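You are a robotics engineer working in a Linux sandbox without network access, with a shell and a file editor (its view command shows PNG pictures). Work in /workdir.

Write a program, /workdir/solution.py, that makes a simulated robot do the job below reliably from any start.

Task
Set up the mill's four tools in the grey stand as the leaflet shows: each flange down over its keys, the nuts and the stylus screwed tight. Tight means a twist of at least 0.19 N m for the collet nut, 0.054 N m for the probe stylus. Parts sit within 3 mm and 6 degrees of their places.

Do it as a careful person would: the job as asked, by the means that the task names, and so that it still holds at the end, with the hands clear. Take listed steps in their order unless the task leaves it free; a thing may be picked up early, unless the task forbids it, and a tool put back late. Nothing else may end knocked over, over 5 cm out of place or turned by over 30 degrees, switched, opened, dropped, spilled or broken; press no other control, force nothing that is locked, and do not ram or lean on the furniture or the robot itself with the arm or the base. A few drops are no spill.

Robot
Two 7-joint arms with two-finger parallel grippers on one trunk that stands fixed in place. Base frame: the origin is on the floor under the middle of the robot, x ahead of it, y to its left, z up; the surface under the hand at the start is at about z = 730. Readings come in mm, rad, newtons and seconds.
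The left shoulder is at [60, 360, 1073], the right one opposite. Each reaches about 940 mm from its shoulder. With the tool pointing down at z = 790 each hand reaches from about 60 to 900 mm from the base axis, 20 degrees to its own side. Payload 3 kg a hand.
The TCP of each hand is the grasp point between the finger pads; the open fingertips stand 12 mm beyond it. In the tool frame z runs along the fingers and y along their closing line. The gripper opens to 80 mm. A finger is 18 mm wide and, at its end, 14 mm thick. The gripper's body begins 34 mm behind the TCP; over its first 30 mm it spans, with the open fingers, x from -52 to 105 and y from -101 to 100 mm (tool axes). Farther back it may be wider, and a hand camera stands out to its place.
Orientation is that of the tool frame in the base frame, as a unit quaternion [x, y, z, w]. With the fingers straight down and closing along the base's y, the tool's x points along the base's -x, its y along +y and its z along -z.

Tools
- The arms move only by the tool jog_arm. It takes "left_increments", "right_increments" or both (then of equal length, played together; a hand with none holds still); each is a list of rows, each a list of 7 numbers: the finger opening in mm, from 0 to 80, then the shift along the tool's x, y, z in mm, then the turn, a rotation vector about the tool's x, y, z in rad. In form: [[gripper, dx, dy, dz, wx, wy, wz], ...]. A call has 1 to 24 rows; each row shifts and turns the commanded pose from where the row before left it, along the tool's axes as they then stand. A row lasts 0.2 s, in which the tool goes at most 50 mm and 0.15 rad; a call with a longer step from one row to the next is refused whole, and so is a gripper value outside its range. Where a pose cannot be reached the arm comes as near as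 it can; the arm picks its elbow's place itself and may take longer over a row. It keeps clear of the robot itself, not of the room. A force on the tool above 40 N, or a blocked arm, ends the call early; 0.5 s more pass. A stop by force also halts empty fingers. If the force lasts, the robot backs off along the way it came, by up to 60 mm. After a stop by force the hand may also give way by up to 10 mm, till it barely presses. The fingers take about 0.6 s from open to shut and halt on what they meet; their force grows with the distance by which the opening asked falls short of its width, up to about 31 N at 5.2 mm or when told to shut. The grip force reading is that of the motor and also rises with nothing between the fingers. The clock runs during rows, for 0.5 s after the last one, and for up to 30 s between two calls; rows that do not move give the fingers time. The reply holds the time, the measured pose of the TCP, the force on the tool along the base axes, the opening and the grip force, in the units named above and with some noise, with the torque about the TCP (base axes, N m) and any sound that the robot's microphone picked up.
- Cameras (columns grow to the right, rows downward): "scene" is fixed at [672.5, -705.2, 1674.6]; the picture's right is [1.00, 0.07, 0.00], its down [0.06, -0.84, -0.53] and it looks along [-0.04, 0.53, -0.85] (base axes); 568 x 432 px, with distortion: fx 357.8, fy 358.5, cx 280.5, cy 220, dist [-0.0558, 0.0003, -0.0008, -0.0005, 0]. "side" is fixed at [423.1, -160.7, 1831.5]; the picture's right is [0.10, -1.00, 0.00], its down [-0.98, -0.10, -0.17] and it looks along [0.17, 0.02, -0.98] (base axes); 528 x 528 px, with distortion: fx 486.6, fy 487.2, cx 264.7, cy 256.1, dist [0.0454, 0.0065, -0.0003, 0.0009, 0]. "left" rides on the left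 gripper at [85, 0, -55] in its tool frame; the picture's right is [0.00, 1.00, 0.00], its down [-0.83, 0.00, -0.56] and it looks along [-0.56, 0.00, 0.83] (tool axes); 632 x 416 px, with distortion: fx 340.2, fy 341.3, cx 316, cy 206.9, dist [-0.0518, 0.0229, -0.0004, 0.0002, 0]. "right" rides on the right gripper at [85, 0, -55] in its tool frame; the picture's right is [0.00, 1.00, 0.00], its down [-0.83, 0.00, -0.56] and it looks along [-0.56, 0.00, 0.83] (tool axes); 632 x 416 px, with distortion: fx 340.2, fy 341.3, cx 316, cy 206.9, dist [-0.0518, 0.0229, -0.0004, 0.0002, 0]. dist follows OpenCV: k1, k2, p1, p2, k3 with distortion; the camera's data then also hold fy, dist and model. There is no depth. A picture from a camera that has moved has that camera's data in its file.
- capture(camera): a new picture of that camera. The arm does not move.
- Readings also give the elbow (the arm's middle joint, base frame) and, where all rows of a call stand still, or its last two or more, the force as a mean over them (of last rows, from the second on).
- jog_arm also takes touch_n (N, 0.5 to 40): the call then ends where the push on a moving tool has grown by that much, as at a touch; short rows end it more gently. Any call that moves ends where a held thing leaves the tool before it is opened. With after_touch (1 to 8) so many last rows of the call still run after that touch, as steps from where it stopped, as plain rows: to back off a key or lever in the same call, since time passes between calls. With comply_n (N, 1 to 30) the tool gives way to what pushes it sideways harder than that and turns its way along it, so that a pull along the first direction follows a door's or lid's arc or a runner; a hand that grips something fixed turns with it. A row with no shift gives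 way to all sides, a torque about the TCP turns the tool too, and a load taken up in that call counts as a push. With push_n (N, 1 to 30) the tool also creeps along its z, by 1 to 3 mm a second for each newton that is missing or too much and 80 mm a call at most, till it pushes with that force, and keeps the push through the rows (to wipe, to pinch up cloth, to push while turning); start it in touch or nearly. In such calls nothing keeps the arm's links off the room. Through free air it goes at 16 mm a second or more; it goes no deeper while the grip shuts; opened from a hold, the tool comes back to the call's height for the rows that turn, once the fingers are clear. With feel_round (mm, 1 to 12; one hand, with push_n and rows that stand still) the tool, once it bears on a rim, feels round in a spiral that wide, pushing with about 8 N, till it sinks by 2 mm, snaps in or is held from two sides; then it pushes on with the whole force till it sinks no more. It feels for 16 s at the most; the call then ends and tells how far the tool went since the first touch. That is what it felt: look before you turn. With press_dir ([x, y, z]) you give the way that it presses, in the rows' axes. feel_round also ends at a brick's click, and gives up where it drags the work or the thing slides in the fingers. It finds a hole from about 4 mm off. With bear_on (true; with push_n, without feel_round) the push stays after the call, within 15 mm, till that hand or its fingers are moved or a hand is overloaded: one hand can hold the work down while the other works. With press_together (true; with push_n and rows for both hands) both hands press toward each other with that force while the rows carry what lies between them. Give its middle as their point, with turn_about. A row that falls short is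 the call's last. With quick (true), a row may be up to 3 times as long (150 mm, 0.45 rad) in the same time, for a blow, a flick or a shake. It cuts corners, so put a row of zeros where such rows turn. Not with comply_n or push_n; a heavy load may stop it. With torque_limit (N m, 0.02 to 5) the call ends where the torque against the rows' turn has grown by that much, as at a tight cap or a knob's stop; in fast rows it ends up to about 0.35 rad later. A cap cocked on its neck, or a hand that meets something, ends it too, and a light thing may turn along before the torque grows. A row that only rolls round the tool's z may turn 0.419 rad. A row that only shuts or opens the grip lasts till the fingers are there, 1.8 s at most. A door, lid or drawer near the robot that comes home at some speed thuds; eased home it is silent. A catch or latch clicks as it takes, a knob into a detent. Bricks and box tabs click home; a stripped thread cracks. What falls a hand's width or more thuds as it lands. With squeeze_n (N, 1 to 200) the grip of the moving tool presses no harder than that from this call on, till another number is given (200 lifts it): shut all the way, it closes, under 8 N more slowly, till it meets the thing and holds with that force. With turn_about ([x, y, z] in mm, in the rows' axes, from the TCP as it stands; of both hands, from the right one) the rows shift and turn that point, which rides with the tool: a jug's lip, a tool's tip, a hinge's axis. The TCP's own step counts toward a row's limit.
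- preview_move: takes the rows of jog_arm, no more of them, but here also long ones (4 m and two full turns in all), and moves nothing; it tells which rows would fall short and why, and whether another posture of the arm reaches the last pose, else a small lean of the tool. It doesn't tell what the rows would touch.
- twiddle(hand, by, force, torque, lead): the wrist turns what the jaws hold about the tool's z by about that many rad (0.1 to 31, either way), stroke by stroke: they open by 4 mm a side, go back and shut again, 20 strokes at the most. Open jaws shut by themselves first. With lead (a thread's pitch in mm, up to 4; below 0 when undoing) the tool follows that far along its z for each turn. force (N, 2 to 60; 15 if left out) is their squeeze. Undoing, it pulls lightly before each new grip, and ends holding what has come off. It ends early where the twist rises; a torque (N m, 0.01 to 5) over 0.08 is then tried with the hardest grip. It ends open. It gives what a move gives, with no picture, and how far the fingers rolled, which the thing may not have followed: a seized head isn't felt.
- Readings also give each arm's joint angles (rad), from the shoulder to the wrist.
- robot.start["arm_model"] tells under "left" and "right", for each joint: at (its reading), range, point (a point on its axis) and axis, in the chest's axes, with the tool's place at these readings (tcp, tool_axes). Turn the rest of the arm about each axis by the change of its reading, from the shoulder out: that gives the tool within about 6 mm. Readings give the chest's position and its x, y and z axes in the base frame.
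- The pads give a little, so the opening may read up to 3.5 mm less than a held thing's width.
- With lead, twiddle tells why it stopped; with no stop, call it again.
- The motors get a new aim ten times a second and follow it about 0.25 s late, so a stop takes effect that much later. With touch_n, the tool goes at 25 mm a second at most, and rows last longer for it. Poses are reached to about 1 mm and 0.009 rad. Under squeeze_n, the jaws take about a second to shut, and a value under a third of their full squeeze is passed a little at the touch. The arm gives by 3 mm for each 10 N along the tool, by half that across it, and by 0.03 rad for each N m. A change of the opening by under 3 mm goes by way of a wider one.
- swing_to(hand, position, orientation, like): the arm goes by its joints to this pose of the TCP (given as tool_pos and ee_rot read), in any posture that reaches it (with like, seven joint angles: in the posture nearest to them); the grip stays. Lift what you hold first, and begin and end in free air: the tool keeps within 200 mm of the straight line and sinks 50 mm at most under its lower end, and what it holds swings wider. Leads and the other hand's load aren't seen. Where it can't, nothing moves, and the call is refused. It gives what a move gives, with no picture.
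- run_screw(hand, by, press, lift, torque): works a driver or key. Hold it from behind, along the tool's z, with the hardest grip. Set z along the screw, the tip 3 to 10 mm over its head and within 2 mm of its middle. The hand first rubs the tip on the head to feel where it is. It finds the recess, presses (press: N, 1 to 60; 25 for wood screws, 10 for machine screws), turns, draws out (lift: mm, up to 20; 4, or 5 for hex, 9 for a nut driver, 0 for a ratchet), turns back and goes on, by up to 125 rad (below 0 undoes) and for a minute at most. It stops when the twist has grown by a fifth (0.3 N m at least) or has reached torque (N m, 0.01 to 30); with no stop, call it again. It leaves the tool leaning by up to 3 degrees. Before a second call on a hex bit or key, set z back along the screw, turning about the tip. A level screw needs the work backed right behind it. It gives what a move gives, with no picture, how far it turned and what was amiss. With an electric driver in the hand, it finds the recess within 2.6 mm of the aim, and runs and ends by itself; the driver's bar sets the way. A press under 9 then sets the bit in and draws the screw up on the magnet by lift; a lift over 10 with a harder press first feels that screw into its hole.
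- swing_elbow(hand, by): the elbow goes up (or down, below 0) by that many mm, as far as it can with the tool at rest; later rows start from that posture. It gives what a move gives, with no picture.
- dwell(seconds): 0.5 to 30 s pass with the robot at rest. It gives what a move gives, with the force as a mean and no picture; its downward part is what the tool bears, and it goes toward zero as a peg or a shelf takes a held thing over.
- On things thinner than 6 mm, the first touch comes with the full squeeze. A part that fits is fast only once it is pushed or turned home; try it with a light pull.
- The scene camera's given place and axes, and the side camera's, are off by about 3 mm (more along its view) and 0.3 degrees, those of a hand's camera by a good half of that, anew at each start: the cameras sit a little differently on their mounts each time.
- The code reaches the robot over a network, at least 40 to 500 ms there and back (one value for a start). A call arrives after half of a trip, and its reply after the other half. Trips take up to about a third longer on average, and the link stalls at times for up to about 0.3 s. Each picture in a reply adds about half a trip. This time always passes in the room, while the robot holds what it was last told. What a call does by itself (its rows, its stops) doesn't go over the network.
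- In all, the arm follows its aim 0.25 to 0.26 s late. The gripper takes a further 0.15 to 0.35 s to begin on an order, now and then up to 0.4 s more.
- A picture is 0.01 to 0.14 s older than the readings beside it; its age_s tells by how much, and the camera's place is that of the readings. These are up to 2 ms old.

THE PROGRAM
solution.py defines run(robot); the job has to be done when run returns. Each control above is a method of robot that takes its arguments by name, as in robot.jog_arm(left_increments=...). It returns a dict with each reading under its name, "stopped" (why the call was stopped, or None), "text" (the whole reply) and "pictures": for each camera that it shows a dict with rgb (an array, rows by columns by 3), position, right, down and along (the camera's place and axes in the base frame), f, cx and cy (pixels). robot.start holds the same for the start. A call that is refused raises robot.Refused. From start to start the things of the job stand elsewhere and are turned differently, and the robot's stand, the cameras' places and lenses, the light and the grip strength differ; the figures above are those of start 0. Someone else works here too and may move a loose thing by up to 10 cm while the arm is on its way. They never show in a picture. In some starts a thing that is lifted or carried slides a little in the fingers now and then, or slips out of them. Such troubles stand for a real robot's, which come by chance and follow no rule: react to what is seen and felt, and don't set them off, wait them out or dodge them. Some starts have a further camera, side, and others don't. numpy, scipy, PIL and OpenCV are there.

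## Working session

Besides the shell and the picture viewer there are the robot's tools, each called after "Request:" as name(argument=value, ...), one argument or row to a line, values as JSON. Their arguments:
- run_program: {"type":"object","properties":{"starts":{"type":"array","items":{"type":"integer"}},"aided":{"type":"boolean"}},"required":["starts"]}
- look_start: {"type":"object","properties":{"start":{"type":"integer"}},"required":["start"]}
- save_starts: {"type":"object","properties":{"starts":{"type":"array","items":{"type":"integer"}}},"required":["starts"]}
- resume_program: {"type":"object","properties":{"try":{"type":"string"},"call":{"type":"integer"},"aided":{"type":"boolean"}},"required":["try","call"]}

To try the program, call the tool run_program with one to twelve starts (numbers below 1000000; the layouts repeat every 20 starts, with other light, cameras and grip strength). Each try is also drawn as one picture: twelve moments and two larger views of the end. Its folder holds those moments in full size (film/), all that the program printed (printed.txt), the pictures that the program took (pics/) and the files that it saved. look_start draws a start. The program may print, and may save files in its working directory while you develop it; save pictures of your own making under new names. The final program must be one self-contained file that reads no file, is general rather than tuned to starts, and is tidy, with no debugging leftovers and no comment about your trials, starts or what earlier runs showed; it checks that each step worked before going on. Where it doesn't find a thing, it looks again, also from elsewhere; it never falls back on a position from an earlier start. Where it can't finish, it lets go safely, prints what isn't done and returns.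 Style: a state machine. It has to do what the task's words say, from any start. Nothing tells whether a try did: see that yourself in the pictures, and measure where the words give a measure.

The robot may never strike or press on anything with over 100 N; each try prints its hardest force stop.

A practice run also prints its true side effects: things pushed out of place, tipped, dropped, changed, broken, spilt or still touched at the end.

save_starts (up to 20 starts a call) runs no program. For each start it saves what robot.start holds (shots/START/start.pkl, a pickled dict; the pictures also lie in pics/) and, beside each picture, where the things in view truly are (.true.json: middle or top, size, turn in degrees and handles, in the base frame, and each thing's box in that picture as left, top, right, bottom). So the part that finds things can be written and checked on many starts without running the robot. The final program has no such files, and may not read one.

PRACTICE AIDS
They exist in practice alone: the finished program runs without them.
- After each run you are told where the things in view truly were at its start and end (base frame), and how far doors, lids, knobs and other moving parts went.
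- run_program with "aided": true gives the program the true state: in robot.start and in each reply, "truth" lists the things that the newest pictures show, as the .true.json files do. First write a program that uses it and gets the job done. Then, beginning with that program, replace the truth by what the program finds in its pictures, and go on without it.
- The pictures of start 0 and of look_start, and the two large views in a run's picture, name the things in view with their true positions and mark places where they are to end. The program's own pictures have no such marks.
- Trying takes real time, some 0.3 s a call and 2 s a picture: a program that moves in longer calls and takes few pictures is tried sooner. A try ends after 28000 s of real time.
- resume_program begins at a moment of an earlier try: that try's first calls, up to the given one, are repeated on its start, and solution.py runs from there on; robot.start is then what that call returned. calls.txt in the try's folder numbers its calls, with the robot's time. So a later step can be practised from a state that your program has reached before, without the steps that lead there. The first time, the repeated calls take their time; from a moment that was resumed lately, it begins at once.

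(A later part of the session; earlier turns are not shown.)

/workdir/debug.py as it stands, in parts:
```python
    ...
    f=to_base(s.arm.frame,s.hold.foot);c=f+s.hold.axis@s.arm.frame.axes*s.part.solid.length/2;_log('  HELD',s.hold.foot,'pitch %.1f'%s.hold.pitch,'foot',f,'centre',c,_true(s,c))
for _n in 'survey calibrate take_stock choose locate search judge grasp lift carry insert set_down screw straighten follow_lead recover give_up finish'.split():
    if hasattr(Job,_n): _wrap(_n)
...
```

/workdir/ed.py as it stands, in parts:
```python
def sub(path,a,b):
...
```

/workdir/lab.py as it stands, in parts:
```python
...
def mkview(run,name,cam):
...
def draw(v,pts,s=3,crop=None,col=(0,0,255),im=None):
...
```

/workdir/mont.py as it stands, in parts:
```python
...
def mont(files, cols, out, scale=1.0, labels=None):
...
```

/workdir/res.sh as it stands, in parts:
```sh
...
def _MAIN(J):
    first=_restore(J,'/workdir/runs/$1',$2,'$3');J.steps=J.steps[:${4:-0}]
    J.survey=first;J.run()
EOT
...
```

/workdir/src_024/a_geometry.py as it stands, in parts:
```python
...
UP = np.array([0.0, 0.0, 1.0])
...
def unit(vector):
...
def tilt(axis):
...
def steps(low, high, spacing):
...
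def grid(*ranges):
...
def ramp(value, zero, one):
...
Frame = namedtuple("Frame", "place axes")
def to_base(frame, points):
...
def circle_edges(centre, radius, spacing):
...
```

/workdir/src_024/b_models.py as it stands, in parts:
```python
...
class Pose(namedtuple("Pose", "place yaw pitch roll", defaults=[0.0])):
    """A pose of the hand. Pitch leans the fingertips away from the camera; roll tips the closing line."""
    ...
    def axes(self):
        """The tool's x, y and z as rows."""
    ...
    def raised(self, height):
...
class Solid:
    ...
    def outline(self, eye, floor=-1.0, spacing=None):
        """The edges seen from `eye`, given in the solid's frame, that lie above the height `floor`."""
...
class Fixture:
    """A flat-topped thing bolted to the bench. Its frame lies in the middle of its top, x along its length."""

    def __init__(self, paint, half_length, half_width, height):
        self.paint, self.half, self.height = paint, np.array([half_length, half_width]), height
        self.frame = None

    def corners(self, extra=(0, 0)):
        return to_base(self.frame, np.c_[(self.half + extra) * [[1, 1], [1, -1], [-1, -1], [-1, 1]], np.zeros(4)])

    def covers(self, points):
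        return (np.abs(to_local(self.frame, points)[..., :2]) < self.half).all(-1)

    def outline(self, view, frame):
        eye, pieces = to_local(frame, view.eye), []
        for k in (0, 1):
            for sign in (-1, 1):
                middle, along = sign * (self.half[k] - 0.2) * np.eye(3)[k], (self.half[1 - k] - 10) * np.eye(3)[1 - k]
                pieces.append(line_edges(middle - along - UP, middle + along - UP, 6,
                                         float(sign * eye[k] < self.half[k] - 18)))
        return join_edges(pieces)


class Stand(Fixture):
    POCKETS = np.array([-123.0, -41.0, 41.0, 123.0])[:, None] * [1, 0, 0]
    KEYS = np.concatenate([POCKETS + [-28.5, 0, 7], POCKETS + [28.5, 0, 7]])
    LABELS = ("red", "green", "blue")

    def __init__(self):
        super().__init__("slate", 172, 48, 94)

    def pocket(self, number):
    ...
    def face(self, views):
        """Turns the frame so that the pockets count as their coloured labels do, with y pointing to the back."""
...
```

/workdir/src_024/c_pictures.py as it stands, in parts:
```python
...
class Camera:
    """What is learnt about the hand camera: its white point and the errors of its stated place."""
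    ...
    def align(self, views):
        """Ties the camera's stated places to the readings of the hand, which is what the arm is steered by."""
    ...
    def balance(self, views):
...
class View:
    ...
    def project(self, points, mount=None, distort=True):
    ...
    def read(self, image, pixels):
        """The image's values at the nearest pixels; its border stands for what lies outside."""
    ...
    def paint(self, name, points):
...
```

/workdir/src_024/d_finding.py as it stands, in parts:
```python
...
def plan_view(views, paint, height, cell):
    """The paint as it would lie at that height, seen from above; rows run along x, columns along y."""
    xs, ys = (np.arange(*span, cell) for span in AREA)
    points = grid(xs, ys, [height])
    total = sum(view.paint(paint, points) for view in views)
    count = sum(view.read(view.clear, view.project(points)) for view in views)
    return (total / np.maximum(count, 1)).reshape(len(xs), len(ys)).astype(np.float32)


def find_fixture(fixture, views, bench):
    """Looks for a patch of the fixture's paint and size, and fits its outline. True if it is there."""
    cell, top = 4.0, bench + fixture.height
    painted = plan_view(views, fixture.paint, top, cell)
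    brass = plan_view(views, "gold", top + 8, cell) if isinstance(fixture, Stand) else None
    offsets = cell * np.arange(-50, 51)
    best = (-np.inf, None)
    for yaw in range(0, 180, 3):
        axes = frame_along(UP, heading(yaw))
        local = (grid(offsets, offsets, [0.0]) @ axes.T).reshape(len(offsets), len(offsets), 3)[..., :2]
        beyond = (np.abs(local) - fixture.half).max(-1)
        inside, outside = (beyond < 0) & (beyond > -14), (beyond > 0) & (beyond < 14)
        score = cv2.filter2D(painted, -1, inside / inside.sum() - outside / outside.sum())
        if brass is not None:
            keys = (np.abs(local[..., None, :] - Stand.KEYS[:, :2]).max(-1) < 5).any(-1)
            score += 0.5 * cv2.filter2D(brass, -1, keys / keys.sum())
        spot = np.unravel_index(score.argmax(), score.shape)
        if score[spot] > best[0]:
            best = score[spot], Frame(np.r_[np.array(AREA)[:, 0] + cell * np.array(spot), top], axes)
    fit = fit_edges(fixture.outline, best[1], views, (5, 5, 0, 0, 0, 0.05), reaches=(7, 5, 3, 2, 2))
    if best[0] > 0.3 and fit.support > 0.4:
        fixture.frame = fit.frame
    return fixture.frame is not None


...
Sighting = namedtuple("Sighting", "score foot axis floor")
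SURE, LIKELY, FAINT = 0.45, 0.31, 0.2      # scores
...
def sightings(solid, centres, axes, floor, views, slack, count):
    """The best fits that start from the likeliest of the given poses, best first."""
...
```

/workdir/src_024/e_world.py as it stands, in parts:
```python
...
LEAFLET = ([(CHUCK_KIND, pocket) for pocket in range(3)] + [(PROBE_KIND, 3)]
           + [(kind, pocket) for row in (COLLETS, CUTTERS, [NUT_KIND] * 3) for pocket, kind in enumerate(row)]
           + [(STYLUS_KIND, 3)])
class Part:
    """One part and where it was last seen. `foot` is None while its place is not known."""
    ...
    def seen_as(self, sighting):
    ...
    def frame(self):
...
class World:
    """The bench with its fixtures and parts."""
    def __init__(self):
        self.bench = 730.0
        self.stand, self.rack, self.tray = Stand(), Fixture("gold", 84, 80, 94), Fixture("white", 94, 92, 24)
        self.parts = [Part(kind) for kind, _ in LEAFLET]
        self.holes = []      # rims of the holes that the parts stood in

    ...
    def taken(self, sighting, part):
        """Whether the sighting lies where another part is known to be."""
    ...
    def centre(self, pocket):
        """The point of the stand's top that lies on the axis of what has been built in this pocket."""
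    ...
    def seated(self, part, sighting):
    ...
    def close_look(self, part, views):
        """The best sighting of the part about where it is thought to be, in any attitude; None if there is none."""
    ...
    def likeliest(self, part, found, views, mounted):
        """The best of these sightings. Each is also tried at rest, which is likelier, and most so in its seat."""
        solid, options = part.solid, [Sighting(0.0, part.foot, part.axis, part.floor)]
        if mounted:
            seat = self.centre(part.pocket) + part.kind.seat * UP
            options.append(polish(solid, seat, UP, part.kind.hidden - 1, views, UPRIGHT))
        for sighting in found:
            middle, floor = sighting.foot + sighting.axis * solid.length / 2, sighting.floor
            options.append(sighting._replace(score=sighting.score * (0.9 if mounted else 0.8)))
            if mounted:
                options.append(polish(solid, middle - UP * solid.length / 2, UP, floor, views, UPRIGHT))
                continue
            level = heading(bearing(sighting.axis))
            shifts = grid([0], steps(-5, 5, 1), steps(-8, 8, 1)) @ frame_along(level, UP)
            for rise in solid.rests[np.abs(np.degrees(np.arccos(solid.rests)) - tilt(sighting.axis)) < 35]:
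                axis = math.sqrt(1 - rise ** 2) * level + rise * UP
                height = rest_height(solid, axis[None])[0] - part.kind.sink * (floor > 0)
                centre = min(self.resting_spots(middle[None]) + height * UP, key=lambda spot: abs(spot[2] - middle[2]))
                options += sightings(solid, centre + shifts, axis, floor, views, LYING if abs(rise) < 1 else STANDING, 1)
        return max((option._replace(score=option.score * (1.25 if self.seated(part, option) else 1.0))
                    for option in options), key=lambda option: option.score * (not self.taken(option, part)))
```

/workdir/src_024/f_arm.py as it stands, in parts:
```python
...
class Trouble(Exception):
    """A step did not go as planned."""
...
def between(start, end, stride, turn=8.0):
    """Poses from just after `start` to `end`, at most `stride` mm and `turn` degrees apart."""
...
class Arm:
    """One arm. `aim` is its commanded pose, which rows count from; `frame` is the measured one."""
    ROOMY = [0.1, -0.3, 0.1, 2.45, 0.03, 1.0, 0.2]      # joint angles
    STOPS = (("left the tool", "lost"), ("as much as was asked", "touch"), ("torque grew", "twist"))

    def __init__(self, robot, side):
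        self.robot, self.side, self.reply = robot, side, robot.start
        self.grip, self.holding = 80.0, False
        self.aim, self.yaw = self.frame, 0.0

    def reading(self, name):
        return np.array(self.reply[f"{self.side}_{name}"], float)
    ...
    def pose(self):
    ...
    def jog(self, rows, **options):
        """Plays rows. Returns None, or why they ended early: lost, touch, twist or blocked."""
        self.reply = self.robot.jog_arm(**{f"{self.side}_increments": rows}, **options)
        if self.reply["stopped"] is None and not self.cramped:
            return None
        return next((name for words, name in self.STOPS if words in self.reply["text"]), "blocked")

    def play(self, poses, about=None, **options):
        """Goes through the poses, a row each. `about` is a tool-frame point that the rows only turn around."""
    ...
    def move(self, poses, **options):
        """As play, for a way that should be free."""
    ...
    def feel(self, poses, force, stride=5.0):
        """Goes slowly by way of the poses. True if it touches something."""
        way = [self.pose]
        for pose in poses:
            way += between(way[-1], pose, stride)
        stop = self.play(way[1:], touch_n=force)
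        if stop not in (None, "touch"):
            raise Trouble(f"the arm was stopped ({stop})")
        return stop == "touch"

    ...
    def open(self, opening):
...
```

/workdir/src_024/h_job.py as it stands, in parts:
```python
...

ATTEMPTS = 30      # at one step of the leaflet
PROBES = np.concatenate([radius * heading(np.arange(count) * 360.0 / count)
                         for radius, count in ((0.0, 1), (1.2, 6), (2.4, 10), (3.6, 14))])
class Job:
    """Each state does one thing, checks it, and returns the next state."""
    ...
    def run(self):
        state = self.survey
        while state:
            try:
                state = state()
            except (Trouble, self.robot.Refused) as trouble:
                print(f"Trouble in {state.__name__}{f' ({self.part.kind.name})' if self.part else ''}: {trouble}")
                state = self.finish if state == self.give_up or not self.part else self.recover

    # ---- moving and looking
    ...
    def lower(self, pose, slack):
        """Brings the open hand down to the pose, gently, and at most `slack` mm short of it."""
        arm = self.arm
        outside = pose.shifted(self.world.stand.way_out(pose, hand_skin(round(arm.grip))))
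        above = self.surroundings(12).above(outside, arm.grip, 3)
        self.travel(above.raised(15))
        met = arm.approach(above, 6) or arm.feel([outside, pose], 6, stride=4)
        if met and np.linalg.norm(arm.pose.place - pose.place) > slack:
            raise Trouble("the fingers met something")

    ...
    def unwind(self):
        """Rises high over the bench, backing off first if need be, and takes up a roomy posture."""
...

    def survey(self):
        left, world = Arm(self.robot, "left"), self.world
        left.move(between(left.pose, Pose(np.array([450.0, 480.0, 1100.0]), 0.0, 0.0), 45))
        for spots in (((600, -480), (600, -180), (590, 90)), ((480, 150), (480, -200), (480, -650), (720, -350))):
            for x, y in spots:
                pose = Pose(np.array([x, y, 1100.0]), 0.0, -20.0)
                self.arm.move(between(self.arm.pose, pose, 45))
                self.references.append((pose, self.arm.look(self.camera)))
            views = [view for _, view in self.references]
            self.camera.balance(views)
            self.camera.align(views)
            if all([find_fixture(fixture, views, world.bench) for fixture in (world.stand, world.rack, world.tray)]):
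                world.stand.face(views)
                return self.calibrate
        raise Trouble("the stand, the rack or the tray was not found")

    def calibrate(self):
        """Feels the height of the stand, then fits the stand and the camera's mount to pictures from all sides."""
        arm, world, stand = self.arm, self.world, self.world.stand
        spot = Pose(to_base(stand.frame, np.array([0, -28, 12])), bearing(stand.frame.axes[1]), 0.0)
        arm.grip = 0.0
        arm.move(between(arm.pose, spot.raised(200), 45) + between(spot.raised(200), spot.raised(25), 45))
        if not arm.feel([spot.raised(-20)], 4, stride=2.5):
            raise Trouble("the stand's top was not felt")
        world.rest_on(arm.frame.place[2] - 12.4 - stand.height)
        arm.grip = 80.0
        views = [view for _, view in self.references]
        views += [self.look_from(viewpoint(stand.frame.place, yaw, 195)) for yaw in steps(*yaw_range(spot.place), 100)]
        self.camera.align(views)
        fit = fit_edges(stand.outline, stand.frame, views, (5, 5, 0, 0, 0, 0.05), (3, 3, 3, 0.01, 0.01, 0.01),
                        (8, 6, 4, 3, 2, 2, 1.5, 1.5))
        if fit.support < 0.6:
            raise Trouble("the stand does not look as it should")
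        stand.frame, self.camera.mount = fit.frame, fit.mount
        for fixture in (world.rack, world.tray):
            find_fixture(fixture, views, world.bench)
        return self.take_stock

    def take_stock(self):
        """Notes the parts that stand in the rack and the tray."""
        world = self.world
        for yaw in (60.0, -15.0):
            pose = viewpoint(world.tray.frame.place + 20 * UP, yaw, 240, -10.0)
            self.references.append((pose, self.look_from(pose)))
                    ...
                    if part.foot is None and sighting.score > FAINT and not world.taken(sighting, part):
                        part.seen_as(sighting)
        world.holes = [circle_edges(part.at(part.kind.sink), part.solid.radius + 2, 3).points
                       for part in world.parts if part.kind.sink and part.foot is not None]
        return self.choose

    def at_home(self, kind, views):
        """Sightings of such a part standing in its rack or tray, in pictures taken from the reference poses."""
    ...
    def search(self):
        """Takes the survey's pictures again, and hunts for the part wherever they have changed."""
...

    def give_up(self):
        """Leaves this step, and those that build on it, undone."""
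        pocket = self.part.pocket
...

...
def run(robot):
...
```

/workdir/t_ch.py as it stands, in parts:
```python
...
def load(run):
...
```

```bash
cd /workdir && cat ed.py && python - <<'E'
from ed import *
sub('src/b_models.py','''    """A flat-topped thing bolted to the bench. Its frame lies in the middle of its top, x along its length."""

    def __init__(self, paint, half_length, half_width, height):
        self.paint, self.half, self.height = paint, np.array([half_length, half_width]), height
        self.frame = None
''','''    """A flat-topped thing bolted to the bench. Its frame lies in the middle of its top, x along its length.

    `marks` help to know it: each is a paint and the points, all at one height, that show it.
    """

    def __init__(self, paint, half_length, half_width, height, *marks):
        self.paint, self.half, self.height, self.marks = paint, np.array([half_length, half_width]), height, marks
        self.frame = None
''')
sub('src/b_models.py','''super().__init__("slate", 172, 48, 94)''','''super().__init__("slate", 172, 48, 94, ("gold", self.KEYS))''')
sub('src/b_models.py','''class Stand(Fixture):''','''class Rack(Fixture):
    FLANGES = np.concatenate([circle_edges(middle, 25, 8).points for middle in grid((-41, 41), (-41, 41), [23])])

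    def __init__(self):
        super().__init__("gold", 84, 80, 94, ("steel", self.FLANGES))


class Stand(Fixture):''')
sub('src/e_world.py','''Stand(), Fixture("gold", 84, 80, 94), Fixture''','''Stand(), Rack(), Fixture''')
sub('src/d_finding.py','''    total = sum(view.paint(paint, points) for view in views)
    count = sum(view.read(view.clear, view.project(points)) for view in views)
    return (total / np.maximum(count, 1)).reshape''','''    steepness = np.array([unit(view.eye - points)[:, 2] for view in views]) ** 8
    total = (steepness * [view.paint(paint, points) for view in views]).sum(0)
    count = (steepness * [view.read(view.clear, view.project(points)) for view in views]).sum(0)
    return (total / np.maximum(count, 1e-9)).reshape''')
sub('src/d_finding.py','''    brass = plan_view(views, "gold", top + 8, cell) if isinstance(fixture, Stand) else None
''','''    marks = [(plan_view(views, paint, top + points[0, 2], cell), points[:, :2]) for paint, points in fixture.marks]
''')
sub('src/d_finding.py','''        if brass is not None:
            keys = (np.abs(local[..., None, :] - Stand.KEYS[:, :2]).max(-1) < 5).any(-1)
            score += 0.5 * cv2.filter2D(brass, -1, keys / keys.sum())
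''','''        for marked, points in marks:
            near = (np.abs(local[..., None, :] - points).max(-1) < 5).any(-1)
            score += 0.5 * cv2.filter2D(marked, -1, near / near.sum())
''')
E
cat > t_audit.py <<'E'
"""start-up audit: replays survey, calibration and stock on saved pictures"""
from lab import *
import sys,pickle
from multiprocessing import Pool
RUNS=[r[5:] for r in sorted(glob.glob('runs/0*_start*')) if r[5:8] in sys.argv[1].split(',')]
TRUE={'stand':(670,-189.8),'rack':(600,132),'tray':(605,-512)}
HOME={'chuck':[(559,173),(559,91),(641,91)],'probe':[(641,173)],'red collet':[(547,-512)],'green collet':[(547,-570)],'blue collet':[(547,-454)],'end mill':[(667,-446)],'chamfer mill':[(667,-490)],'drill':[(667,-534)],'stylus':[(667,-578)]}
_fe=fit_edges;SUP=[]
def fit_edges(*a,**k):
    r=_fe(*a,**k);SUP.append(r.support);return r
import lab;lab.fit_edges=fit_edges
def one(run):
    cam=Camera();out={}
    try: V=[mkview(run,str(k),cam) for k in range(9)]
    except Exception: return None
    cam.balance(V[:3]);cam.align(V[:3]);W=World()
    for name in TRUE:
        f=getattr(W,name);ok=find_fixture(f,V[:3],730);out['first support '+name]=SUP[-1];out['-first error '+name]=-np.linalg.norm(f.frame.place[:2]-TRUE[name]) if ok else -999
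    st=W.stand;st.face(V[:3]);out['faces']=st.frame.axes[1,0]
    patch = grid(steps(-10, 10, 4), [-49.0], steps(-18, -6, 4))
    sh=lambda frame: max(np.mean([view.paint(paint, to_base(frame, pocket + patch)) for paint, pocket in zip(st.LABELS, st.POCKETS)]) for view in V[:3])
    out['label margin']=sh(st.frame)-sh(Frame(st.frame.place, st.frame.axes * [[-1], [-1], [1]]))
    cam.align(V[:7])
    fit = fit_edges(st.outline, st.frame, V[:7], (5, 5, 0, 0, 0, 0.05), (3, 3, 3, 0.01, 0.01, 0.01),(8, 6, 4, 3, 2, 2, 1.5, 1.5))
    out['cal support']=fit.support;st.frame,cam.mount=fit.frame,fit.mount;out['-cal error']=-np.linalg.norm(st.frame.place[:2]-TRUE['stand'])
    for name in('rack','tray'):
        f=getattr(W,name);find_fixture(f,V[:7],730);out['second support '+name]=SUP[-1];out['-second error '+name]=-np.linalg.norm(f.frame.place[:2]-TRUE[name])
    J=Job.__new__(Job);J.world=W;R=[V[k] for k in(0,1,2,7,8)]
    for kind in sorted({part.kind for part in W.parts}, key=lambda kind: (-kind.solid.radius, kind.name)):
        found=J.at_home(kind,R);parts=[p for p in W.parts if p.kind is kind];sc=[]
        for part in parts:
            for s in found:
                if part.foot is None and s.score>FAINT and not W.taken(s,part): part.seen_as(s);sc.append(s.score)
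        other=Part(kind);rest=[s.score for s in found if not W.taken(s,other)]
        out['score '+kind.name]=min(sc) if len(sc)==len(parts) else -1;out['margin '+kind.name]=out['score '+kind.name]-max(rest,default=0)
        if kind.name in HOME: out['-error '+kind.name]=-max(np.linalg.norm(np.array(HOME[kind.name])-p.foot[:2],axis=1).min() if p.foot is not None else 999 for p in parts)
    return run,out
if __name__=='__main__':
    cv2.setNumThreads(1)
    R=[r for r in Pool(2).map(one,RUNS) if r];print(len(R))
    for key in R[0][1]:
        a=np.array([r[1][key] for r in R]);o=a.argsort()
        print('%-22s med %.2f worst'%(key,np.median(a)),' '.join('%.2f(%s)'%(a[k],R[k][0].split('start')[1]) for k in o[:3]))
E
time python t_audit.py 016,019,020,022,024
```

```text
def sub(path,a,b):
    path='/workdir/src/'+path if not path.startswith('/') else path
    s=open(path).read(); assert s.count(a)==1,(path,a,s.count(a)); open(path,'w').write(s.replace(a,b))
def cut(path,start,end,new):
    path='/workdir/src/'+path
    s=open(path).read(); assert s.count(start)==1,(path,start,s.count(start)); i=s.index(start); j=s.index(end,i+len(start)) if end else len(s)
    open(path,'w').write(s[:i]+new+s[j:])
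20
first support stand    med 0.89 worst 0.68(55) 0.79(50) 0.80(45)
-first error stand     med -2.02 worst -3.53(50) -2.73(60) -2.63(48)
first support rack     med 0.78 worst 0.44(53) 0.61(42) 0.61(45)
-first error rack      med -1.88 worst -3.74(49) -3.25(53) -2.90(60)
first support tray     med 0.57 worst 0.44(45) 0.50(47) 0.51(40)
-first error tray      med -2.31 worst -5.27(42) -3.24(58) -3.15(60)
faces                  med 1.00 worst 1.00(41) 1.00(55) 1.00(54)
label margin           med 0.57 worst 0.46(53) 0.47(59) 0.48(43)
cal support            med 0.94 worst 0.89(60) 0.90(54) 0.91(59)
-cal error             med -0.32 worst -1.02(59) -0.69(44) -0.48(40)
second support rack    med 0.83 worst 0.41(60) 0.44(53) 0.46(54)
-second error rack     med -0.62 worst -59.77(54) -58.15(60) -57.07(55)
second support tray    med 0.70 worst 0.53(45) 0.55(59) 0.56(47)
-second error tray     med -0.73 worst -1.68(60) -1.41(53) -1.35(54)
score chuck            med 0.69 worst -1.00(54) -1.00(55) -1.00(60)
margin chuck           med 0.43 worst -1.12(55) -1.00(54) -1.00(60)
-error chuck           med -0.57 worst -999.00(54) -999.00(55) -999.00(60)
score probe            med 0.63 worst -1.00(54) -1.00(55) -1.00(60)
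margin probe           med 0.63 worst -1.00(54) -1.00(55) -1.00(60)
-error probe           med -0.41 worst -999.00(54) -999.00(55) -999.00(60)
score nut              med 0.61 worst 0.55(55) 0.56(43) 0.59(40)
margin nut             med 0.61 worst 0.55(55) 0.56(43) 0.59(40)
score blue collet      med 0.62 worst 0.53(55) 0.54(59) 0.54(47)
margin blue collet     med 0.40 worst 0.34(47) 0.35(55) 0.36(53)
-error blue collet     med -0.60 worst -1.21(42) -1.11(44) -1.00(48)
score green collet     med 0.68 worst 0.54(59) 0.58(55) 0.60(53)
margin green collet    med 0.47 worst 0.36(59) 0.39(55) 0.42(53)
-error green collet    med -0.41 worst -1.02(44) -0.94(41) -0.93(48)
score red collet       med 0.60 worst 0.54(59) 0.56(53) 0.57(55)
margin red collet      med 0.60 worst 0.54(59) 0.56(53) 0.57(55)
-error red collet      med -0.44 worst -1.12(44) -0.91(42) -0.89(48)
score end mill         med 0.54 worst 0.50(55) 0.51(49) 0.51(45)
margin end mill        med 0.35 worst 0.30(45) 0.31(55) 0.32(49)
-error end mill        med -0.63 worst -1.17(44) -1.08(46) -0.80(47)
score stylus           med 0.52 worst 0.37(45) 0.44(53) 0.47(41)
margin stylus          med 0.33 worst 0.19(45) 0.28(53) 0.29(41)
-error stylus          med -0.72 worst -1.29(41) -1.17(44) -1.06(46)
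score chamfer mill     med 0.66 worst 0.64(46) 0.64(41) 0.65(45)
margin chamfer mill    med 0.46 worst 0.42(41) 0.43(46) 0.43(50)
-error chamfer mill    med -0.46 worst -1.01(44) -0.98(59) -0.96(41)
score drill            med 0.60 worst 0.50(45) 0.56(53) 0.58(60)
margin drill           med 0.29 worst 0.19(45) 0.22(60) 0.23(54)
-error drill           med -0.35 worst -1.13(41) -1.03(44) -0.99(46)Traceback (most recent call last):
  File "<stdin>", line 2, in <module>
  File "/workdir/ed.py", line 3, in sub
    s=open(path).read(); assert s.count(a)==1,(path,a,s.count(a)); open(path,'w').write(s.replace(a,b))
      ~~~~^^^^^^
FileNotFoundError: [Errno 2] No such file or directory: '/workdir/src/src/b_models.py'

real	1m10.460s
user	2m18.245s
sys	0m1.005s
```

```bash
cd /workdir && python - <<'E'
from ed import *
sub('b_models.py','''    """A flat-topped thing bolted to the bench. Its frame lies in the middle of its top, x along its length."""

    def __init__(self, paint, half_length, half_width, height):
        self.paint, self.half, self.height = paint, np.array([half_length, half_width]), height
        self.frame = None
''','''    """A flat-topped thing bolted to the bench. Its frame lies in the middle of its top, x along its length.

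    `marks` help to know it: each is a paint and the points, all at one height, that show it.
    """

    def __init__(self, paint, half_length, half_width, height, *marks):
        self.paint, self.half, self.height, self.marks = paint, np.array([half_length, half_width]), height, marks
        self.frame = None
''')
sub('b_models.py','''super().__init__("slate", 172, 48, 94)''','''super().__init__("slate", 172, 48, 94, ("gold", self.KEYS))''')
sub('b_models.py','''class Stand(Fixture):''','''class Rack(Fixture):
    FLANGES = np.concatenate([circle_edges(middle, 25, 8).points for middle in grid((-41, 41), (-41, 41), [23])])

    def __init__(self):
        super().__init__("gold", 84, 80, 94, ("steel", self.FLANGES))


class Stand(Fixture):''')
sub('e_world.py','''Stand(), Fixture("gold", 84, 80, 94), Fixture''','''Stand(), Rack(), Fixture''')
sub('d_finding.py','''    total = sum(view.paint(paint, points) for view in views)
    count = sum(view.read(view.clear, view.project(points)) for view in views)
    return (total / np.maximum(count, 1)).reshape''','''    steepness = np.array([unit(view.eye - points)[:, 2] for view in views]) ** 8
    total = (steepness * [view.paint(paint, points) for view in views]).sum(0)
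    count = (steepness * [view.read(view.clear, view.project(points)) for view in views]).sum(0)
    return (total / np.maximum(count, 1e-9)).reshape''')
sub('d_finding.py','''    brass = plan_view(views, "gold", top + 8, cell) if isinstance(fixture, Stand) else None
''','''    marks = [(plan_view(views, paint, top + points[0, 2], cell), points[:, :2]) for paint, points in fixture.marks]
''')
sub('d_finding.py','''        if brass is not None:
            keys = (np.abs(local[..., None, :] - Stand.KEYS[:, :2]).max(-1) < 5).any(-1)
            score += 0.5 * cv2.filter2D(brass, -1, keys / keys.sum())
''','''        for marked, points in marks:
            near = (np.abs(local[..., None, :] - points).max(-1) < 5).any(-1)
            score += 0.5 * cv2.filter2D(marked, -1, near / near.sum())
''')
sub('d_finding.py','''best[0] > 0.3 and fit.support > 0.4''','''best[0] > 0.45 and fit.support > 0.25''')
E
sed -i "s|out\['-second error '+name\]=-np.linalg.norm(f.frame.place\[:2\]-TRUE\[name\])|&;out['-second turn '+name]=-abs(wrap(bearing(f.frame.axes[0]),90));out['turn '+name]=abs(wrap(bearing(f.frame.axes[0]),180))|" t_audit.py
time python t_audit.py 016,019,020,022,024 | head -28; ls runs/020_start15/pics | wc -l; ls runs/016_start1/pics | wc -l; df -h /workdir | tail -1
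```

```text
20
first support stand    med 0.89 worst 0.68(55) 0.79(50) 0.80(45)
-first error stand     med -2.02 worst -3.53(50) -2.73(60) -2.64(48)
first support rack     med 0.78 worst 0.44(53) 0.60(42) 0.61(45)
-first error rack      med -1.89 worst -3.74(49) -3.25(53) -2.42(60)
first support tray     med 0.57 worst 0.44(45) 0.50(47) 0.51(40)
-first error tray      med -2.32 worst -5.27(42) -3.24(58) -3.15(60)
faces                  med 1.00 worst 1.00(41) 1.00(55) 1.00(54)
label margin           med 0.57 worst 0.46(53) 0.47(59) 0.49(43)
cal support            med 0.94 worst 0.89(60) 0.90(54) 0.91(59)
-cal error             med -0.32 worst -1.02(59) -0.69(44) -0.48(40)
second support rack    med 0.83 worst 0.43(55) 0.44(53) 0.74(61)
-second error rack     med -0.62 worst -3.15(53) -3.01(55) -1.14(44)
-second turn rack      med -0.21 worst -2.48(53) -1.96(55) -0.53(54)
turn rack              med 89.79 worst 87.52(53) 88.04(55) 89.47(54)
second support tray    med 0.70 worst 0.53(45) 0.55(59) 0.55(41)
-second error tray     med -0.79 worst -2.67(41) -1.68(60) -1.35(54)
-second turn tray      med -0.18 worst -0.55(45) -0.47(51) -0.45(42)
turn tray              med 89.75 worst 0.06(41) 89.45(45) 89.53(51)
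score chuck            med 0.69 worst 0.65(49) 0.68(42) 0.68(47)
margin chuck           med 0.44 worst 0.40(47) 0.40(41) 0.41(49)
-error chuck           med -0.55 worst -1.17(59) -1.01(44) -0.89(54)
score probe            med 0.64 worst 0.57(45) 0.60(59) 0.60(48)
margin probe           med 0.64 worst 0.57(45) 0.60(59) 0.60(48)
-error probe           med -0.41 worst -1.00(59) -0.83(44) -0.71(49)
score nut              med 0.61 worst 0.55(55) 0.57(43) 0.58(40)
margin nut             med 0.61 worst 0.55(55) 0.57(43) 0.58(40)
score blue collet      med 0.62 worst 0.53(55) 0.54(59) 0.54(47)
0
0
/dev/vda        252G  2.7G   79G   4% /
real	1m51.672s
user	3m36.996s
sys	0m3.856s
ls: cannot access 'runs/020_start15/pics': No such file or directory
ls: cannot access 'runs/016_start1/pics': No such file or directory
```

```bash
cd /workdir && python - <<'E'
from ed import *
sub('f_arm.py','''    STOPS = (("left the tool", "lost"), ("as much as was asked", "touch"), ("torque grew", "twist"))''',
'''    STOPS = {"left the tool": "lost", "as much as was asked": "touch", "passed its limit": "knock", "torque grew": "twist"}''')
sub('f_arm.py','''or why they ended early: lost, touch, twist or blocked."""''','''or why they ended early: lost, touch, knock, twist or blocked."""''')
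sub('f_arm.py','''for words, name in self.STOPS if''','''for words, name in self.STOPS.items() if''')
sub('f_arm.py','''        if stop not in (None, "touch"):
            raise Trouble(f"the arm was stopped ({stop})")
        return stop == "touch"''','''        if stop not in (None, "touch", "knock"):
            raise Trouble(f"the arm was stopped ({stop})")
        return stop is not None''')
sub('h_job.py','''        state = self.survey
        while state:
            try:
                state = state()
            except (Trouble, self.robot.Refused) as trouble:
                print(f"Trouble in {state.__name__}{f' ({self.part.kind.name})' if self.part else ''}: {trouble}")
                state = self.finish if state == self.give_up or not self.part else self.recover
''','''        state, last_resorts = self.park, {self.start_over: self.finish, self.give_up: self.finish, self.finish: None}
        while state:
            try:
                state = state()
            except (Trouble, self.robot.Refused) as trouble:
                print(f"Trouble in {state.__name__}{f' ({self.part.kind.name})' if self.part else ''}: {trouble}")
                state = last_resorts.get(state, self.recover if self.part else self.start_over)
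''')
sub('h_job.py','''    def survey(self):
        left, world = Arm(self.robot, "left"), self.world
        left.move(between(left.pose, Pose(np.array([450.0, 480.0, 1100.0]), 0.0, 0.0), 45))
''','''    def park(self):
        """Takes the left hand out of the way."""
        left = Arm(self.robot, "left")
        left.move(between(left.pose, Pose(np.array([450.0, 480.0, 1100.0]), 0.0, 0.0), 45))
        return self.survey

    def survey(self):
        """Looks over the bench for the stand, the rack and the tray; if need be, from further places."""
        world = self.world
''')
sub('h_job.py','''        if not arm.feel([spot.raised(-20)], 4, stride=2.5):
''','''        if arm.play(between(arm.pose, spot.raised(-20), 1.3), touch_n=4) != "touch":
''')
sub('h_job.py','''    def give_up(self):''','''    def start_over(self):
        """Frees the hand and gets to know the bench afresh."""
        self.attempts += 1
        if self.attempts > FRESH_STARTS:
            return self.finish
        self.camera, self.world, self.references = Camera(), World(), []
        self.unwind()
        self.arm.open(80)
        return self.survey

    def give_up(self):''')
sub('h_job.py','''ATTEMPTS = 30      # at one step of the leaflet
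''','''FRESH_STARTS = 4
ATTEMPTS = 30      # at one step of the leaflet
''')
sub('h_job.py','''        arm = self.arm
        arm.open(max(arm.grip, arm.opening + 8))
        arm.play(between(arm.pose, arm.pose.raised(max(10.0, self.world.bench + 300 - arm.pose.place[2])), 30))
        for kind, pocket in self.undone + self.steps:
            print(f"Not done: the {kind.name} of pocket {pocket + 1}")
        return None''','''        """Tells what is left undone, and takes the hand clear."""
        arm = self.arm
        for kind, pocket in self.undone + self.steps:
            print(f"Not done: the {kind.name} of pocket {pocket + 1}")
        arm.open(max(arm.grip, arm.opening + 8))
        arm.play(between(arm.pose, arm.pose.raised(max(10.0, self.world.bench + 300 - arm.pose.place[2])), 30))
        return None''')
sub('h_job.py','''                        part.seen_as(sighting)
        world.holes''','''                        part.seen_as(sighting)
        if not self.attempts and any(part.foot is None for part in world.parts):
            raise Trouble("a part is missing from the rack or the tray")
        world.holes''')
E
sed -i 's/J.survey=first/J.park=first/' res.sh; sed -i "s/'survey calibrate/'park start_over survey calibrate/" debug.py; grep -n "survey" mock.py t_*.py | head
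python - <<'E'
import glob,re,collections,numpy as np
S=collections.defaultdict(list)
for d in sorted(glob.glob('/workdir/runs/02[24]_*')):
    who=None
    for l in open(d+'/log.txt'):
        m=re.search(r"STATE locate \('(.*)', ",l)
        if m: who=m.group(1)
        m=re.search(r'SEEN judge ([\d.]+) centre \[(.*?)\] foot z \S+ tilt (\S+)',l)
        if m:
            c=[float(x) for x in m.group(2).split()];where='lying' if float(m.group(3))>10 else 'stand' if abs(c[0]-670)<8 and -330<c[1]<-50 else 'home'
            S[who,where].append((float(m.group(1)),d[-2:]))
for k in sorted(S): v=sorted(S[k]);print(k,len(v),'med',v[len(v)//2][0],v[:4])
E
```

```text
t_audit.py:1:"""start-up audit: replays survey, calibration and stock on saved pictures"""
('blue collet', 'home') 20 med 0.6 [(0.5, '40'), (0.5, '59'), (0.51, '55'), (0.54, '47')]
('blue collet', 'stand') 20 med 0.72 [(0.62, '47'), (0.63, '40'), (0.64, '46'), (0.65, '41')]
('chamfer mill', 'home') 20 med 0.62 [(0.59, '42'), (0.6, '46'), (0.6, '48'), (0.61, '44')]
('chamfer mill', 'lying') 3 med 0.64 [(0.56, '42'), (0.64, '46'), (0.76, '42')]
('chamfer mill', 'stand') 20 med 0.44 [(0.37, '43'), (0.39, '45'), (0.4, '46'), (0.41, '44')]
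('chuck', 'home') 61 med 0.56 [(0.34, '55'), (0.35, '54'), (0.36, '55'), (0.49, '60')]
('chuck', 'lying') 4 med 0.47 [(0.42, '41'), (0.47, '50'), (0.47, '50'), (0.52, '50')]
('chuck', 'stand') 62 med 0.75 [(0.6, '41'), (0.61, '40'), (0.62, '40'), (0.62, '41')]
('drill', 'home') 20 med 0.44 [(0.32, '49'), (0.35, '44'), (0.35, '53'), (0.36, '47')]
('drill', 'lying') 2 med 0.69 [(0.69, '51'), (0.69, '51')]
('drill', 'stand') 22 med 0.39 [(0.32, '47'), (0.34, '42'), (0.34, '47'), (0.34, '49')]
('end mill', 'home') 21 med 0.49 [(0.39, '55'), (0.44, '41'), (0.44, '53'), (0.46, '55')]
('end mill', 'lying') 4 med 0.61 [(0.6, '47'), (0.6, '47'), (0.61, '47'), (0.61, '47')]
('end mill', 'stand') 20 med 0.46 [(0.38, '49'), (0.4, '46'), (0.41, '47'), (0.41, '48')]
('green collet', 'home') 20 med 0.61 [(0.5, '55'), (0.51, '40'), (0.51, '59'), (0.55, '41')]
('green collet', 'lying') 2 med 0.5 [(0.5, '49'), (0.5, '49')]
('green collet', 'stand') 20 med 0.76 [(0.6, '41'), (0.63, '40'), (0.63, '46'), (0.64, '45')]
('nut', 'home') 64 med 0.58 [(0.41, '41'), (0.41, '55'), (0.42, '55'), (0.44, '58')]
('nut', 'stand') 60 med 0.45 [(0.32, '47'), (0.34, '42'), (0.34, '46'), (0.36, '43')]
('probe', 'home') 19 med 0.5 [(0.33, '60'), (0.35, '54'), (0.45, '40'), (0.47, '61')]
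('probe', 'lying') 11 med 0.56 [(0.5, '48'), (0.55, '48'), (0.55, '48'), (0.55, '48')]
('probe', 'stand') 19 med 0.69 [(0.32, '41'), (0.62, '40'), (0.62, '47'), (0.64, '42')]
('red collet', 'home') 21 med 0.66 [(0.41, '49'), (0.59, '48'), (0.59, '53'), (0.59, '59')]
('red collet', 'lying') 1 med 0.53 [(0.53, '58')]
('red collet', 'stand') 21 med 0.71 [(0.66, '41'), (0.68, '41'), (0.68, '47'), (0.69, '49')]
('stylus', 'home') 20 med 0.52 [(0.38, '45'), (0.39, '42'), (0.41, '47'), (0.43, '43')]
('stylus', 'stand') 18 med 0.74 [(0.47, '47'), (0.48, '45'), (0.5, '46'), (0.5, '49')]
```

```bash
cd /workdir && cat > t_aud2.py <<'E'
"""close-look audit: true scores at home and in the seat; false scores for an empty seat"""
from t_ch import *
import re,collections,lab
from multiprocessing import Pool
RUNS=[r[5:] for r in sorted(glob.glob('runs/0*_start*')) if r[5:8] in sys.argv[1].split(',')]
lab.LIKELY=0.0;lab.FAINT=0.0
def world(d):
    W=World();W.bench=d['bench'];W.holes=d['holes']
    for f,x in zip((W.stand,W.rack,W.tray),d['fx']): f.frame=Frame(*x)
    for p,x in zip(W.parts,d['parts']): vars(p).update(x)
    return W
def one(run):
    try: cam,_,_,S=load(run)
    except Exception: return []
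    L=open(f'runs/{run}/log.txt').read().split('\n');loc=[];out=[]
    for l in L:
        m=re.match(r' *([\d.]+) #\d+ STATE (\w+)',l)
        if m and m.group(2)=='locate': cur=[float(m.group(1)),[]];loc.append(cur)
        elif m: cur=None
        m=re.search(r'picture (\d+)',l)
        if m and loc and cur: cur[1].append(m.group(1))
    for t,pics in loc:
        ds=[d for d in S if d['state']=='locate' and abs(d['clock']-t)<0.06]
        if len(pics)!=2 or not ds: continue
        d=ds[0];W=world(d);p=W.parts[d['part']]
        if p.kind.name not in KINDS+['red collet','green collet','blue collet','probe','chuck']: continue
        mounted=np.linalg.norm((p.foot-W.centre(p.pocket))[:2])<12
        V=lambda: [mkview(run,k,cam) for k in pics]
        nxt=[x for x in S if x['clock']>t+0.1 and x['state'] in('choose','grasp','search','locate','screw')]
        done=mounted and (not nxt or nxt[0]['state']=='choose')
        if p.kind.name in KINDS and (done or not mounted and p.floor>=p.kind.sink-1 and nxt and nxt[0]['state']=='grasp' and tilt(p.axis)<3):
            s=W.close_look(p,V());out.append(((p.kind.name,'seat' if mounted else 'home'),s.score,run[-2:]+'@%.0f'%t,W.seated(p,s) if mounted else np.linalg.norm(s.foot-p.foot)<3))
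        if done:
            later=[LEAFLET[i] for i in d['steps'] if LEAFLET[i][1]==p.pocket]
            if later and later[0][0].name in KINDS:
                k=later[0][0];p.placed=True;p.foot=W.centre(p.pocket)+p.kind.seat*UP
                q=[x for x in W.parts if x.kind is k and x.pocket is None][0];q.pocket=p.pocket
                q.seen_as(Sighting(0,W.centre(q.pocket)+k.touch*UP,UP,k.hidden-1))
                s=W.close_look(q,V());out.append(((k.name,'EMPTY'),s.score,run[-2:]+'@%.0f'%t,W.seated(q,s)))
    return out
KINDS=sys.argv[2].split(',')
if __name__=='__main__':
    cv2.setNumThreads(1);D=collections.defaultdict(list)
    for o in Pool(2).map(one,RUNS,1):
        for k,s,w,ok in o: D[k].append((round(s,2),w,bool(ok)))
    for k in sorted(D):
        v=sorted(D[k],reverse=k[1]=='EMPTY');print(k,len(v),'med',v[len(v)//2][0],v[:4],'flag',sum(x[2] for x in v))
E
time python t_aud2.py 022,024 "drill,chamfer mill,end mill,nut,stylus"
```

```text
('chamfer mill', 'EMPTY') 20 med 0.11 [(0.14, '47@346', False), (0.13, '53@297', False), (0.13, '49@556', False), (0.13, '45@292', False)] flag 0
('chamfer mill', 'home') 20 med 0.62 [(0.59, '42@436', True), (0.6, '46@381', True), (0.6, '48@902', True), (0.61, '44@445', True)] flag 20
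('chamfer mill', 'seat') 20 med 0.51 [(0.43, '51@417', True), (0.44, '55@901', True), (0.44, '60@625', True), (0.45, '50@703', True)] flag 20
('drill', 'EMPTY') 20 med 0.29 [(0.44, '46@337', False), (0.42, '47@388', False), (0.39, '60@547', False), (0.37, '53@332', False)] flag 0
('drill', 'home') 20 med 0.47 [(0.35, '53@417', True), (0.38, '49@705', True), (0.41, '44@490', True), (0.41, '51@422', True)] flag 20
('drill', 'seat') 20 med 0.55 [(0.45, '53@458', True), (0.45, '54@657', True), (0.46, '59@479', True), (0.5, '42@623', True)] flag 20
('end mill', 'EMPTY') 20 med 0.06 [(0.08, '60@476', False), (0.08, '56@272', False), (0.08, '47@301', False), (0.08, '45@255', False)] flag 0
('end mill', 'home') 21 med 0.49 [(0.39, '55@829', True), (0.44, '41@502', True), (0.44, '53@336', True), (0.46, '55@804', True)] flag 21
('end mill', 'seat') 20 med 0.53 [(0.46, '54@574', True), (0.47, '49@651', True), (0.5, '55@864', True), (0.5, '61@388', True)] flag 20
('nut', 'EMPTY') 60 med 0.12 [(0.16, '59@479', False), (0.16, '59@434', False), (0.16, '48@939', False), (0.15, '53@413', False)] flag 0
('nut', 'home') 64 med 0.58 [(0.41, '41@843', True), (0.41, '55@1144', True), (0.42, '55@1355', True), (0.44, '58@564', True)] flag 64
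('nut', 'seat') 60 med 0.49 [(0.4, '47@933', True), (0.42, '55@1091', True), (0.42, '58@855', True), (0.43, '42@774', True)] flag 60
('stylus', 'EMPTY') 18 med 0.11 [(0.15, '53@222', True), (0.14, '56@234', False), (0.13, '61@228', False), (0.13, '60@441', False)] flag 6
('stylus', 'home') 18 med 0.55 [(0.45, '45@1003', True), (0.48, '47@1415', True), (0.5, '53@994', True), (0.51, '43@1040', True)] flag 18
('stylus', 'seat') 18 med 0.8 [(0.7, '47@1548', True), (0.71, '45@1108', True), (0.73, '49@1565', True), (0.74, '46@1209', True)] flag 18
real	2m25.436s
user	4m32.624s
sys	0m4.189s
```

```bash
cd /workdir && cat > t_aud3.py <<'E'
import sys;sys.argv=[0,'022,024','drill']
from t_aud2 import *
ims=[]
for run,t in (('022_start46',337),('022_start47',388),('024_start60',547),('024_start53',332)):
    cam,_,_,S=load(run);L=open(f'runs/{run}/log.txt').read().split('\n')
    i=[k for k,l in enumerate(L) if 'STATE locate' in l and abs(float(l.split()[0])-t)<0.6][0]
    pics=[l.split()[-1] for l in L[i:i+8] if 'picture' in l][:2]
    d=[d for d in S if d['state']=='locate' and abs(d['clock']-t)<0.6][0];W=world(d);p=W.parts[d['part']];p.placed=True;p.foot=W.centre(p.pocket)+p.kind.seat*UP
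    q=[x for x in W.parts if x.kind.name=='drill'][0];q.pocket=2;k=q.kind;q.seen_as(Sighting(0,W.centre(2)+k.touch*UP,UP,k.hidden-1))
    V=[mkview(run,x,cam) for x in pics];s=W.close_look(q,V);print(run,s.score,s.foot,tilt(s.axis),s.floor);q.seen_as(s)
    ims+=[draw(v,q.outline(v.eye),2,200) for v in V]
mont(ims,4,'v/a.png',0.8)
E
python t_aud3.py
```

```text
022_start46 0.4369958609377729 [ 675.99 -262.55  914.53] 100.52121272145257 -1
022_start47 0.4194010720767265 [ 677.65 -261.96  910.88] 84.81586100856642 -1
024_start60 0.39437050863257367 [ 676.08 -260.04  939.72] 106.55483568829936 -1
024_start53 0.3747678780534817 [ 677.94 -188.91  911.45] 72.24220146445151 -1
```

View /workdir/v/a.png

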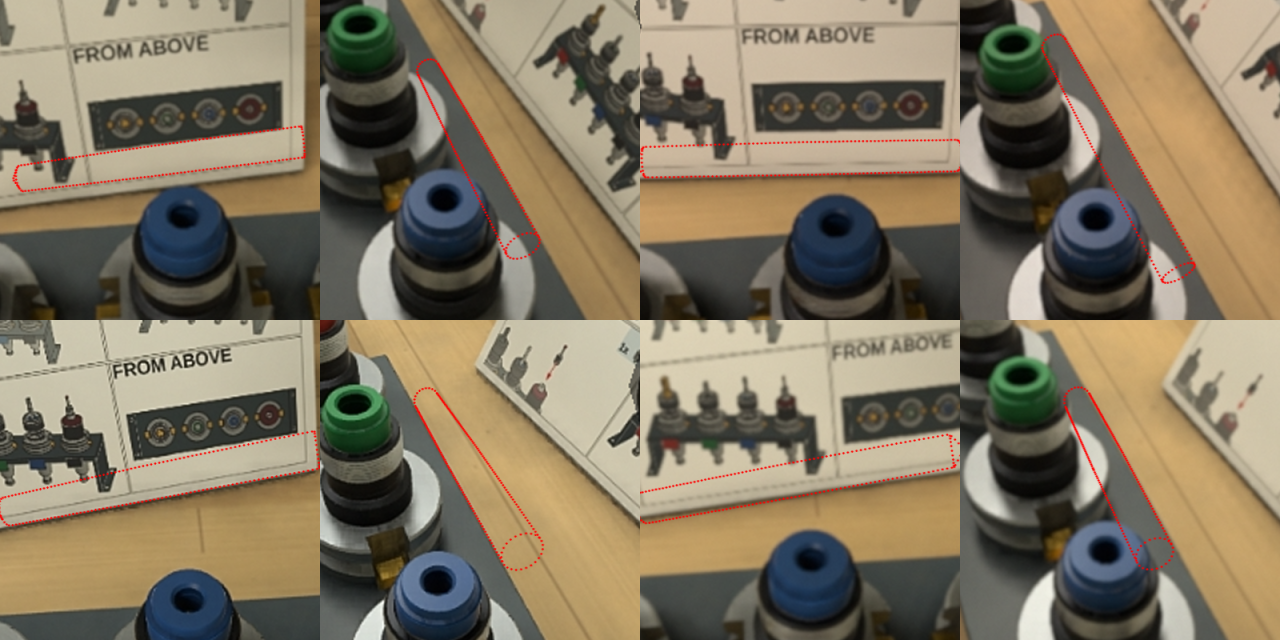

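```bash
cd /workdir && python - <<'E'
from ed import *
sub('e_world.py','''        """The best of these sightings. Each is also tried at rest, which is likelier, and most so in its seat."""
        solid, options''','''        """The best of these sightings. Each is also tried at rest, which is likelier; most so in its seat or its hole."""
        def weighed(option):
            in_hole = not mounted and part.floor > 0 and np.linalg.norm(option.foot - part.foot) < 2.5
            return option._replace(score=option.score * (1.25 if in_hole or self.seated(part, option) else 1.0))

        solid, options''')
sub('e_world.py','''            options.append(sighting._replace(score=sighting.score * (0.9 if mounted else 0.8)))
''','''            trust = 0.6 + 0.3 * ramp(abs(sighting.axis[2]), 0.5, 0.8) if mounted else 0.8
            options.append(sighting._replace(score=sighting.score * trust))
''')
sub('e_world.py','''        return max((option._replace(score=option.score * (1.25 if self.seated(part, option) else 1.0))
                    for option in options), key=lambda option: option.score * (not self.taken(option, part)))''',
'''        return max(map(weighed, options), key=lambda option: option.score * (not self.taken(option, part)))''')
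E
time python t_aud2.py 022,024 "drill" ; python build.py debug.py && python mock.py 2>&1 | tail -1 && rm -rf src_025 && cp -r src src_025
```

```text
('drill', 'EMPTY') 20 med 0.2 [(np.float64(0.29), '46@337', False), (np.float64(0.28), '47@388', False), (np.float64(0.26), '60@547', False), (np.float64(0.26), '48@856', False)] flag 0
('drill', 'home') 20 med 0.59 [(0.44, '53@417', True), (0.48, '49@705', True), (0.51, '51@422', True), (0.51, '60@630', True)] flag 20
('drill', 'seat') 20 med 0.55 [(0.45, '53@458', True), (0.45, '54@657', True), (0.46, '59@479', True), (0.5, '42@623', True)] flag 20
2113 lines
991.7000000000634 531 24.749679803848267
real	0m21.668s
user	0m40.461s
sys	0m0.980s
```

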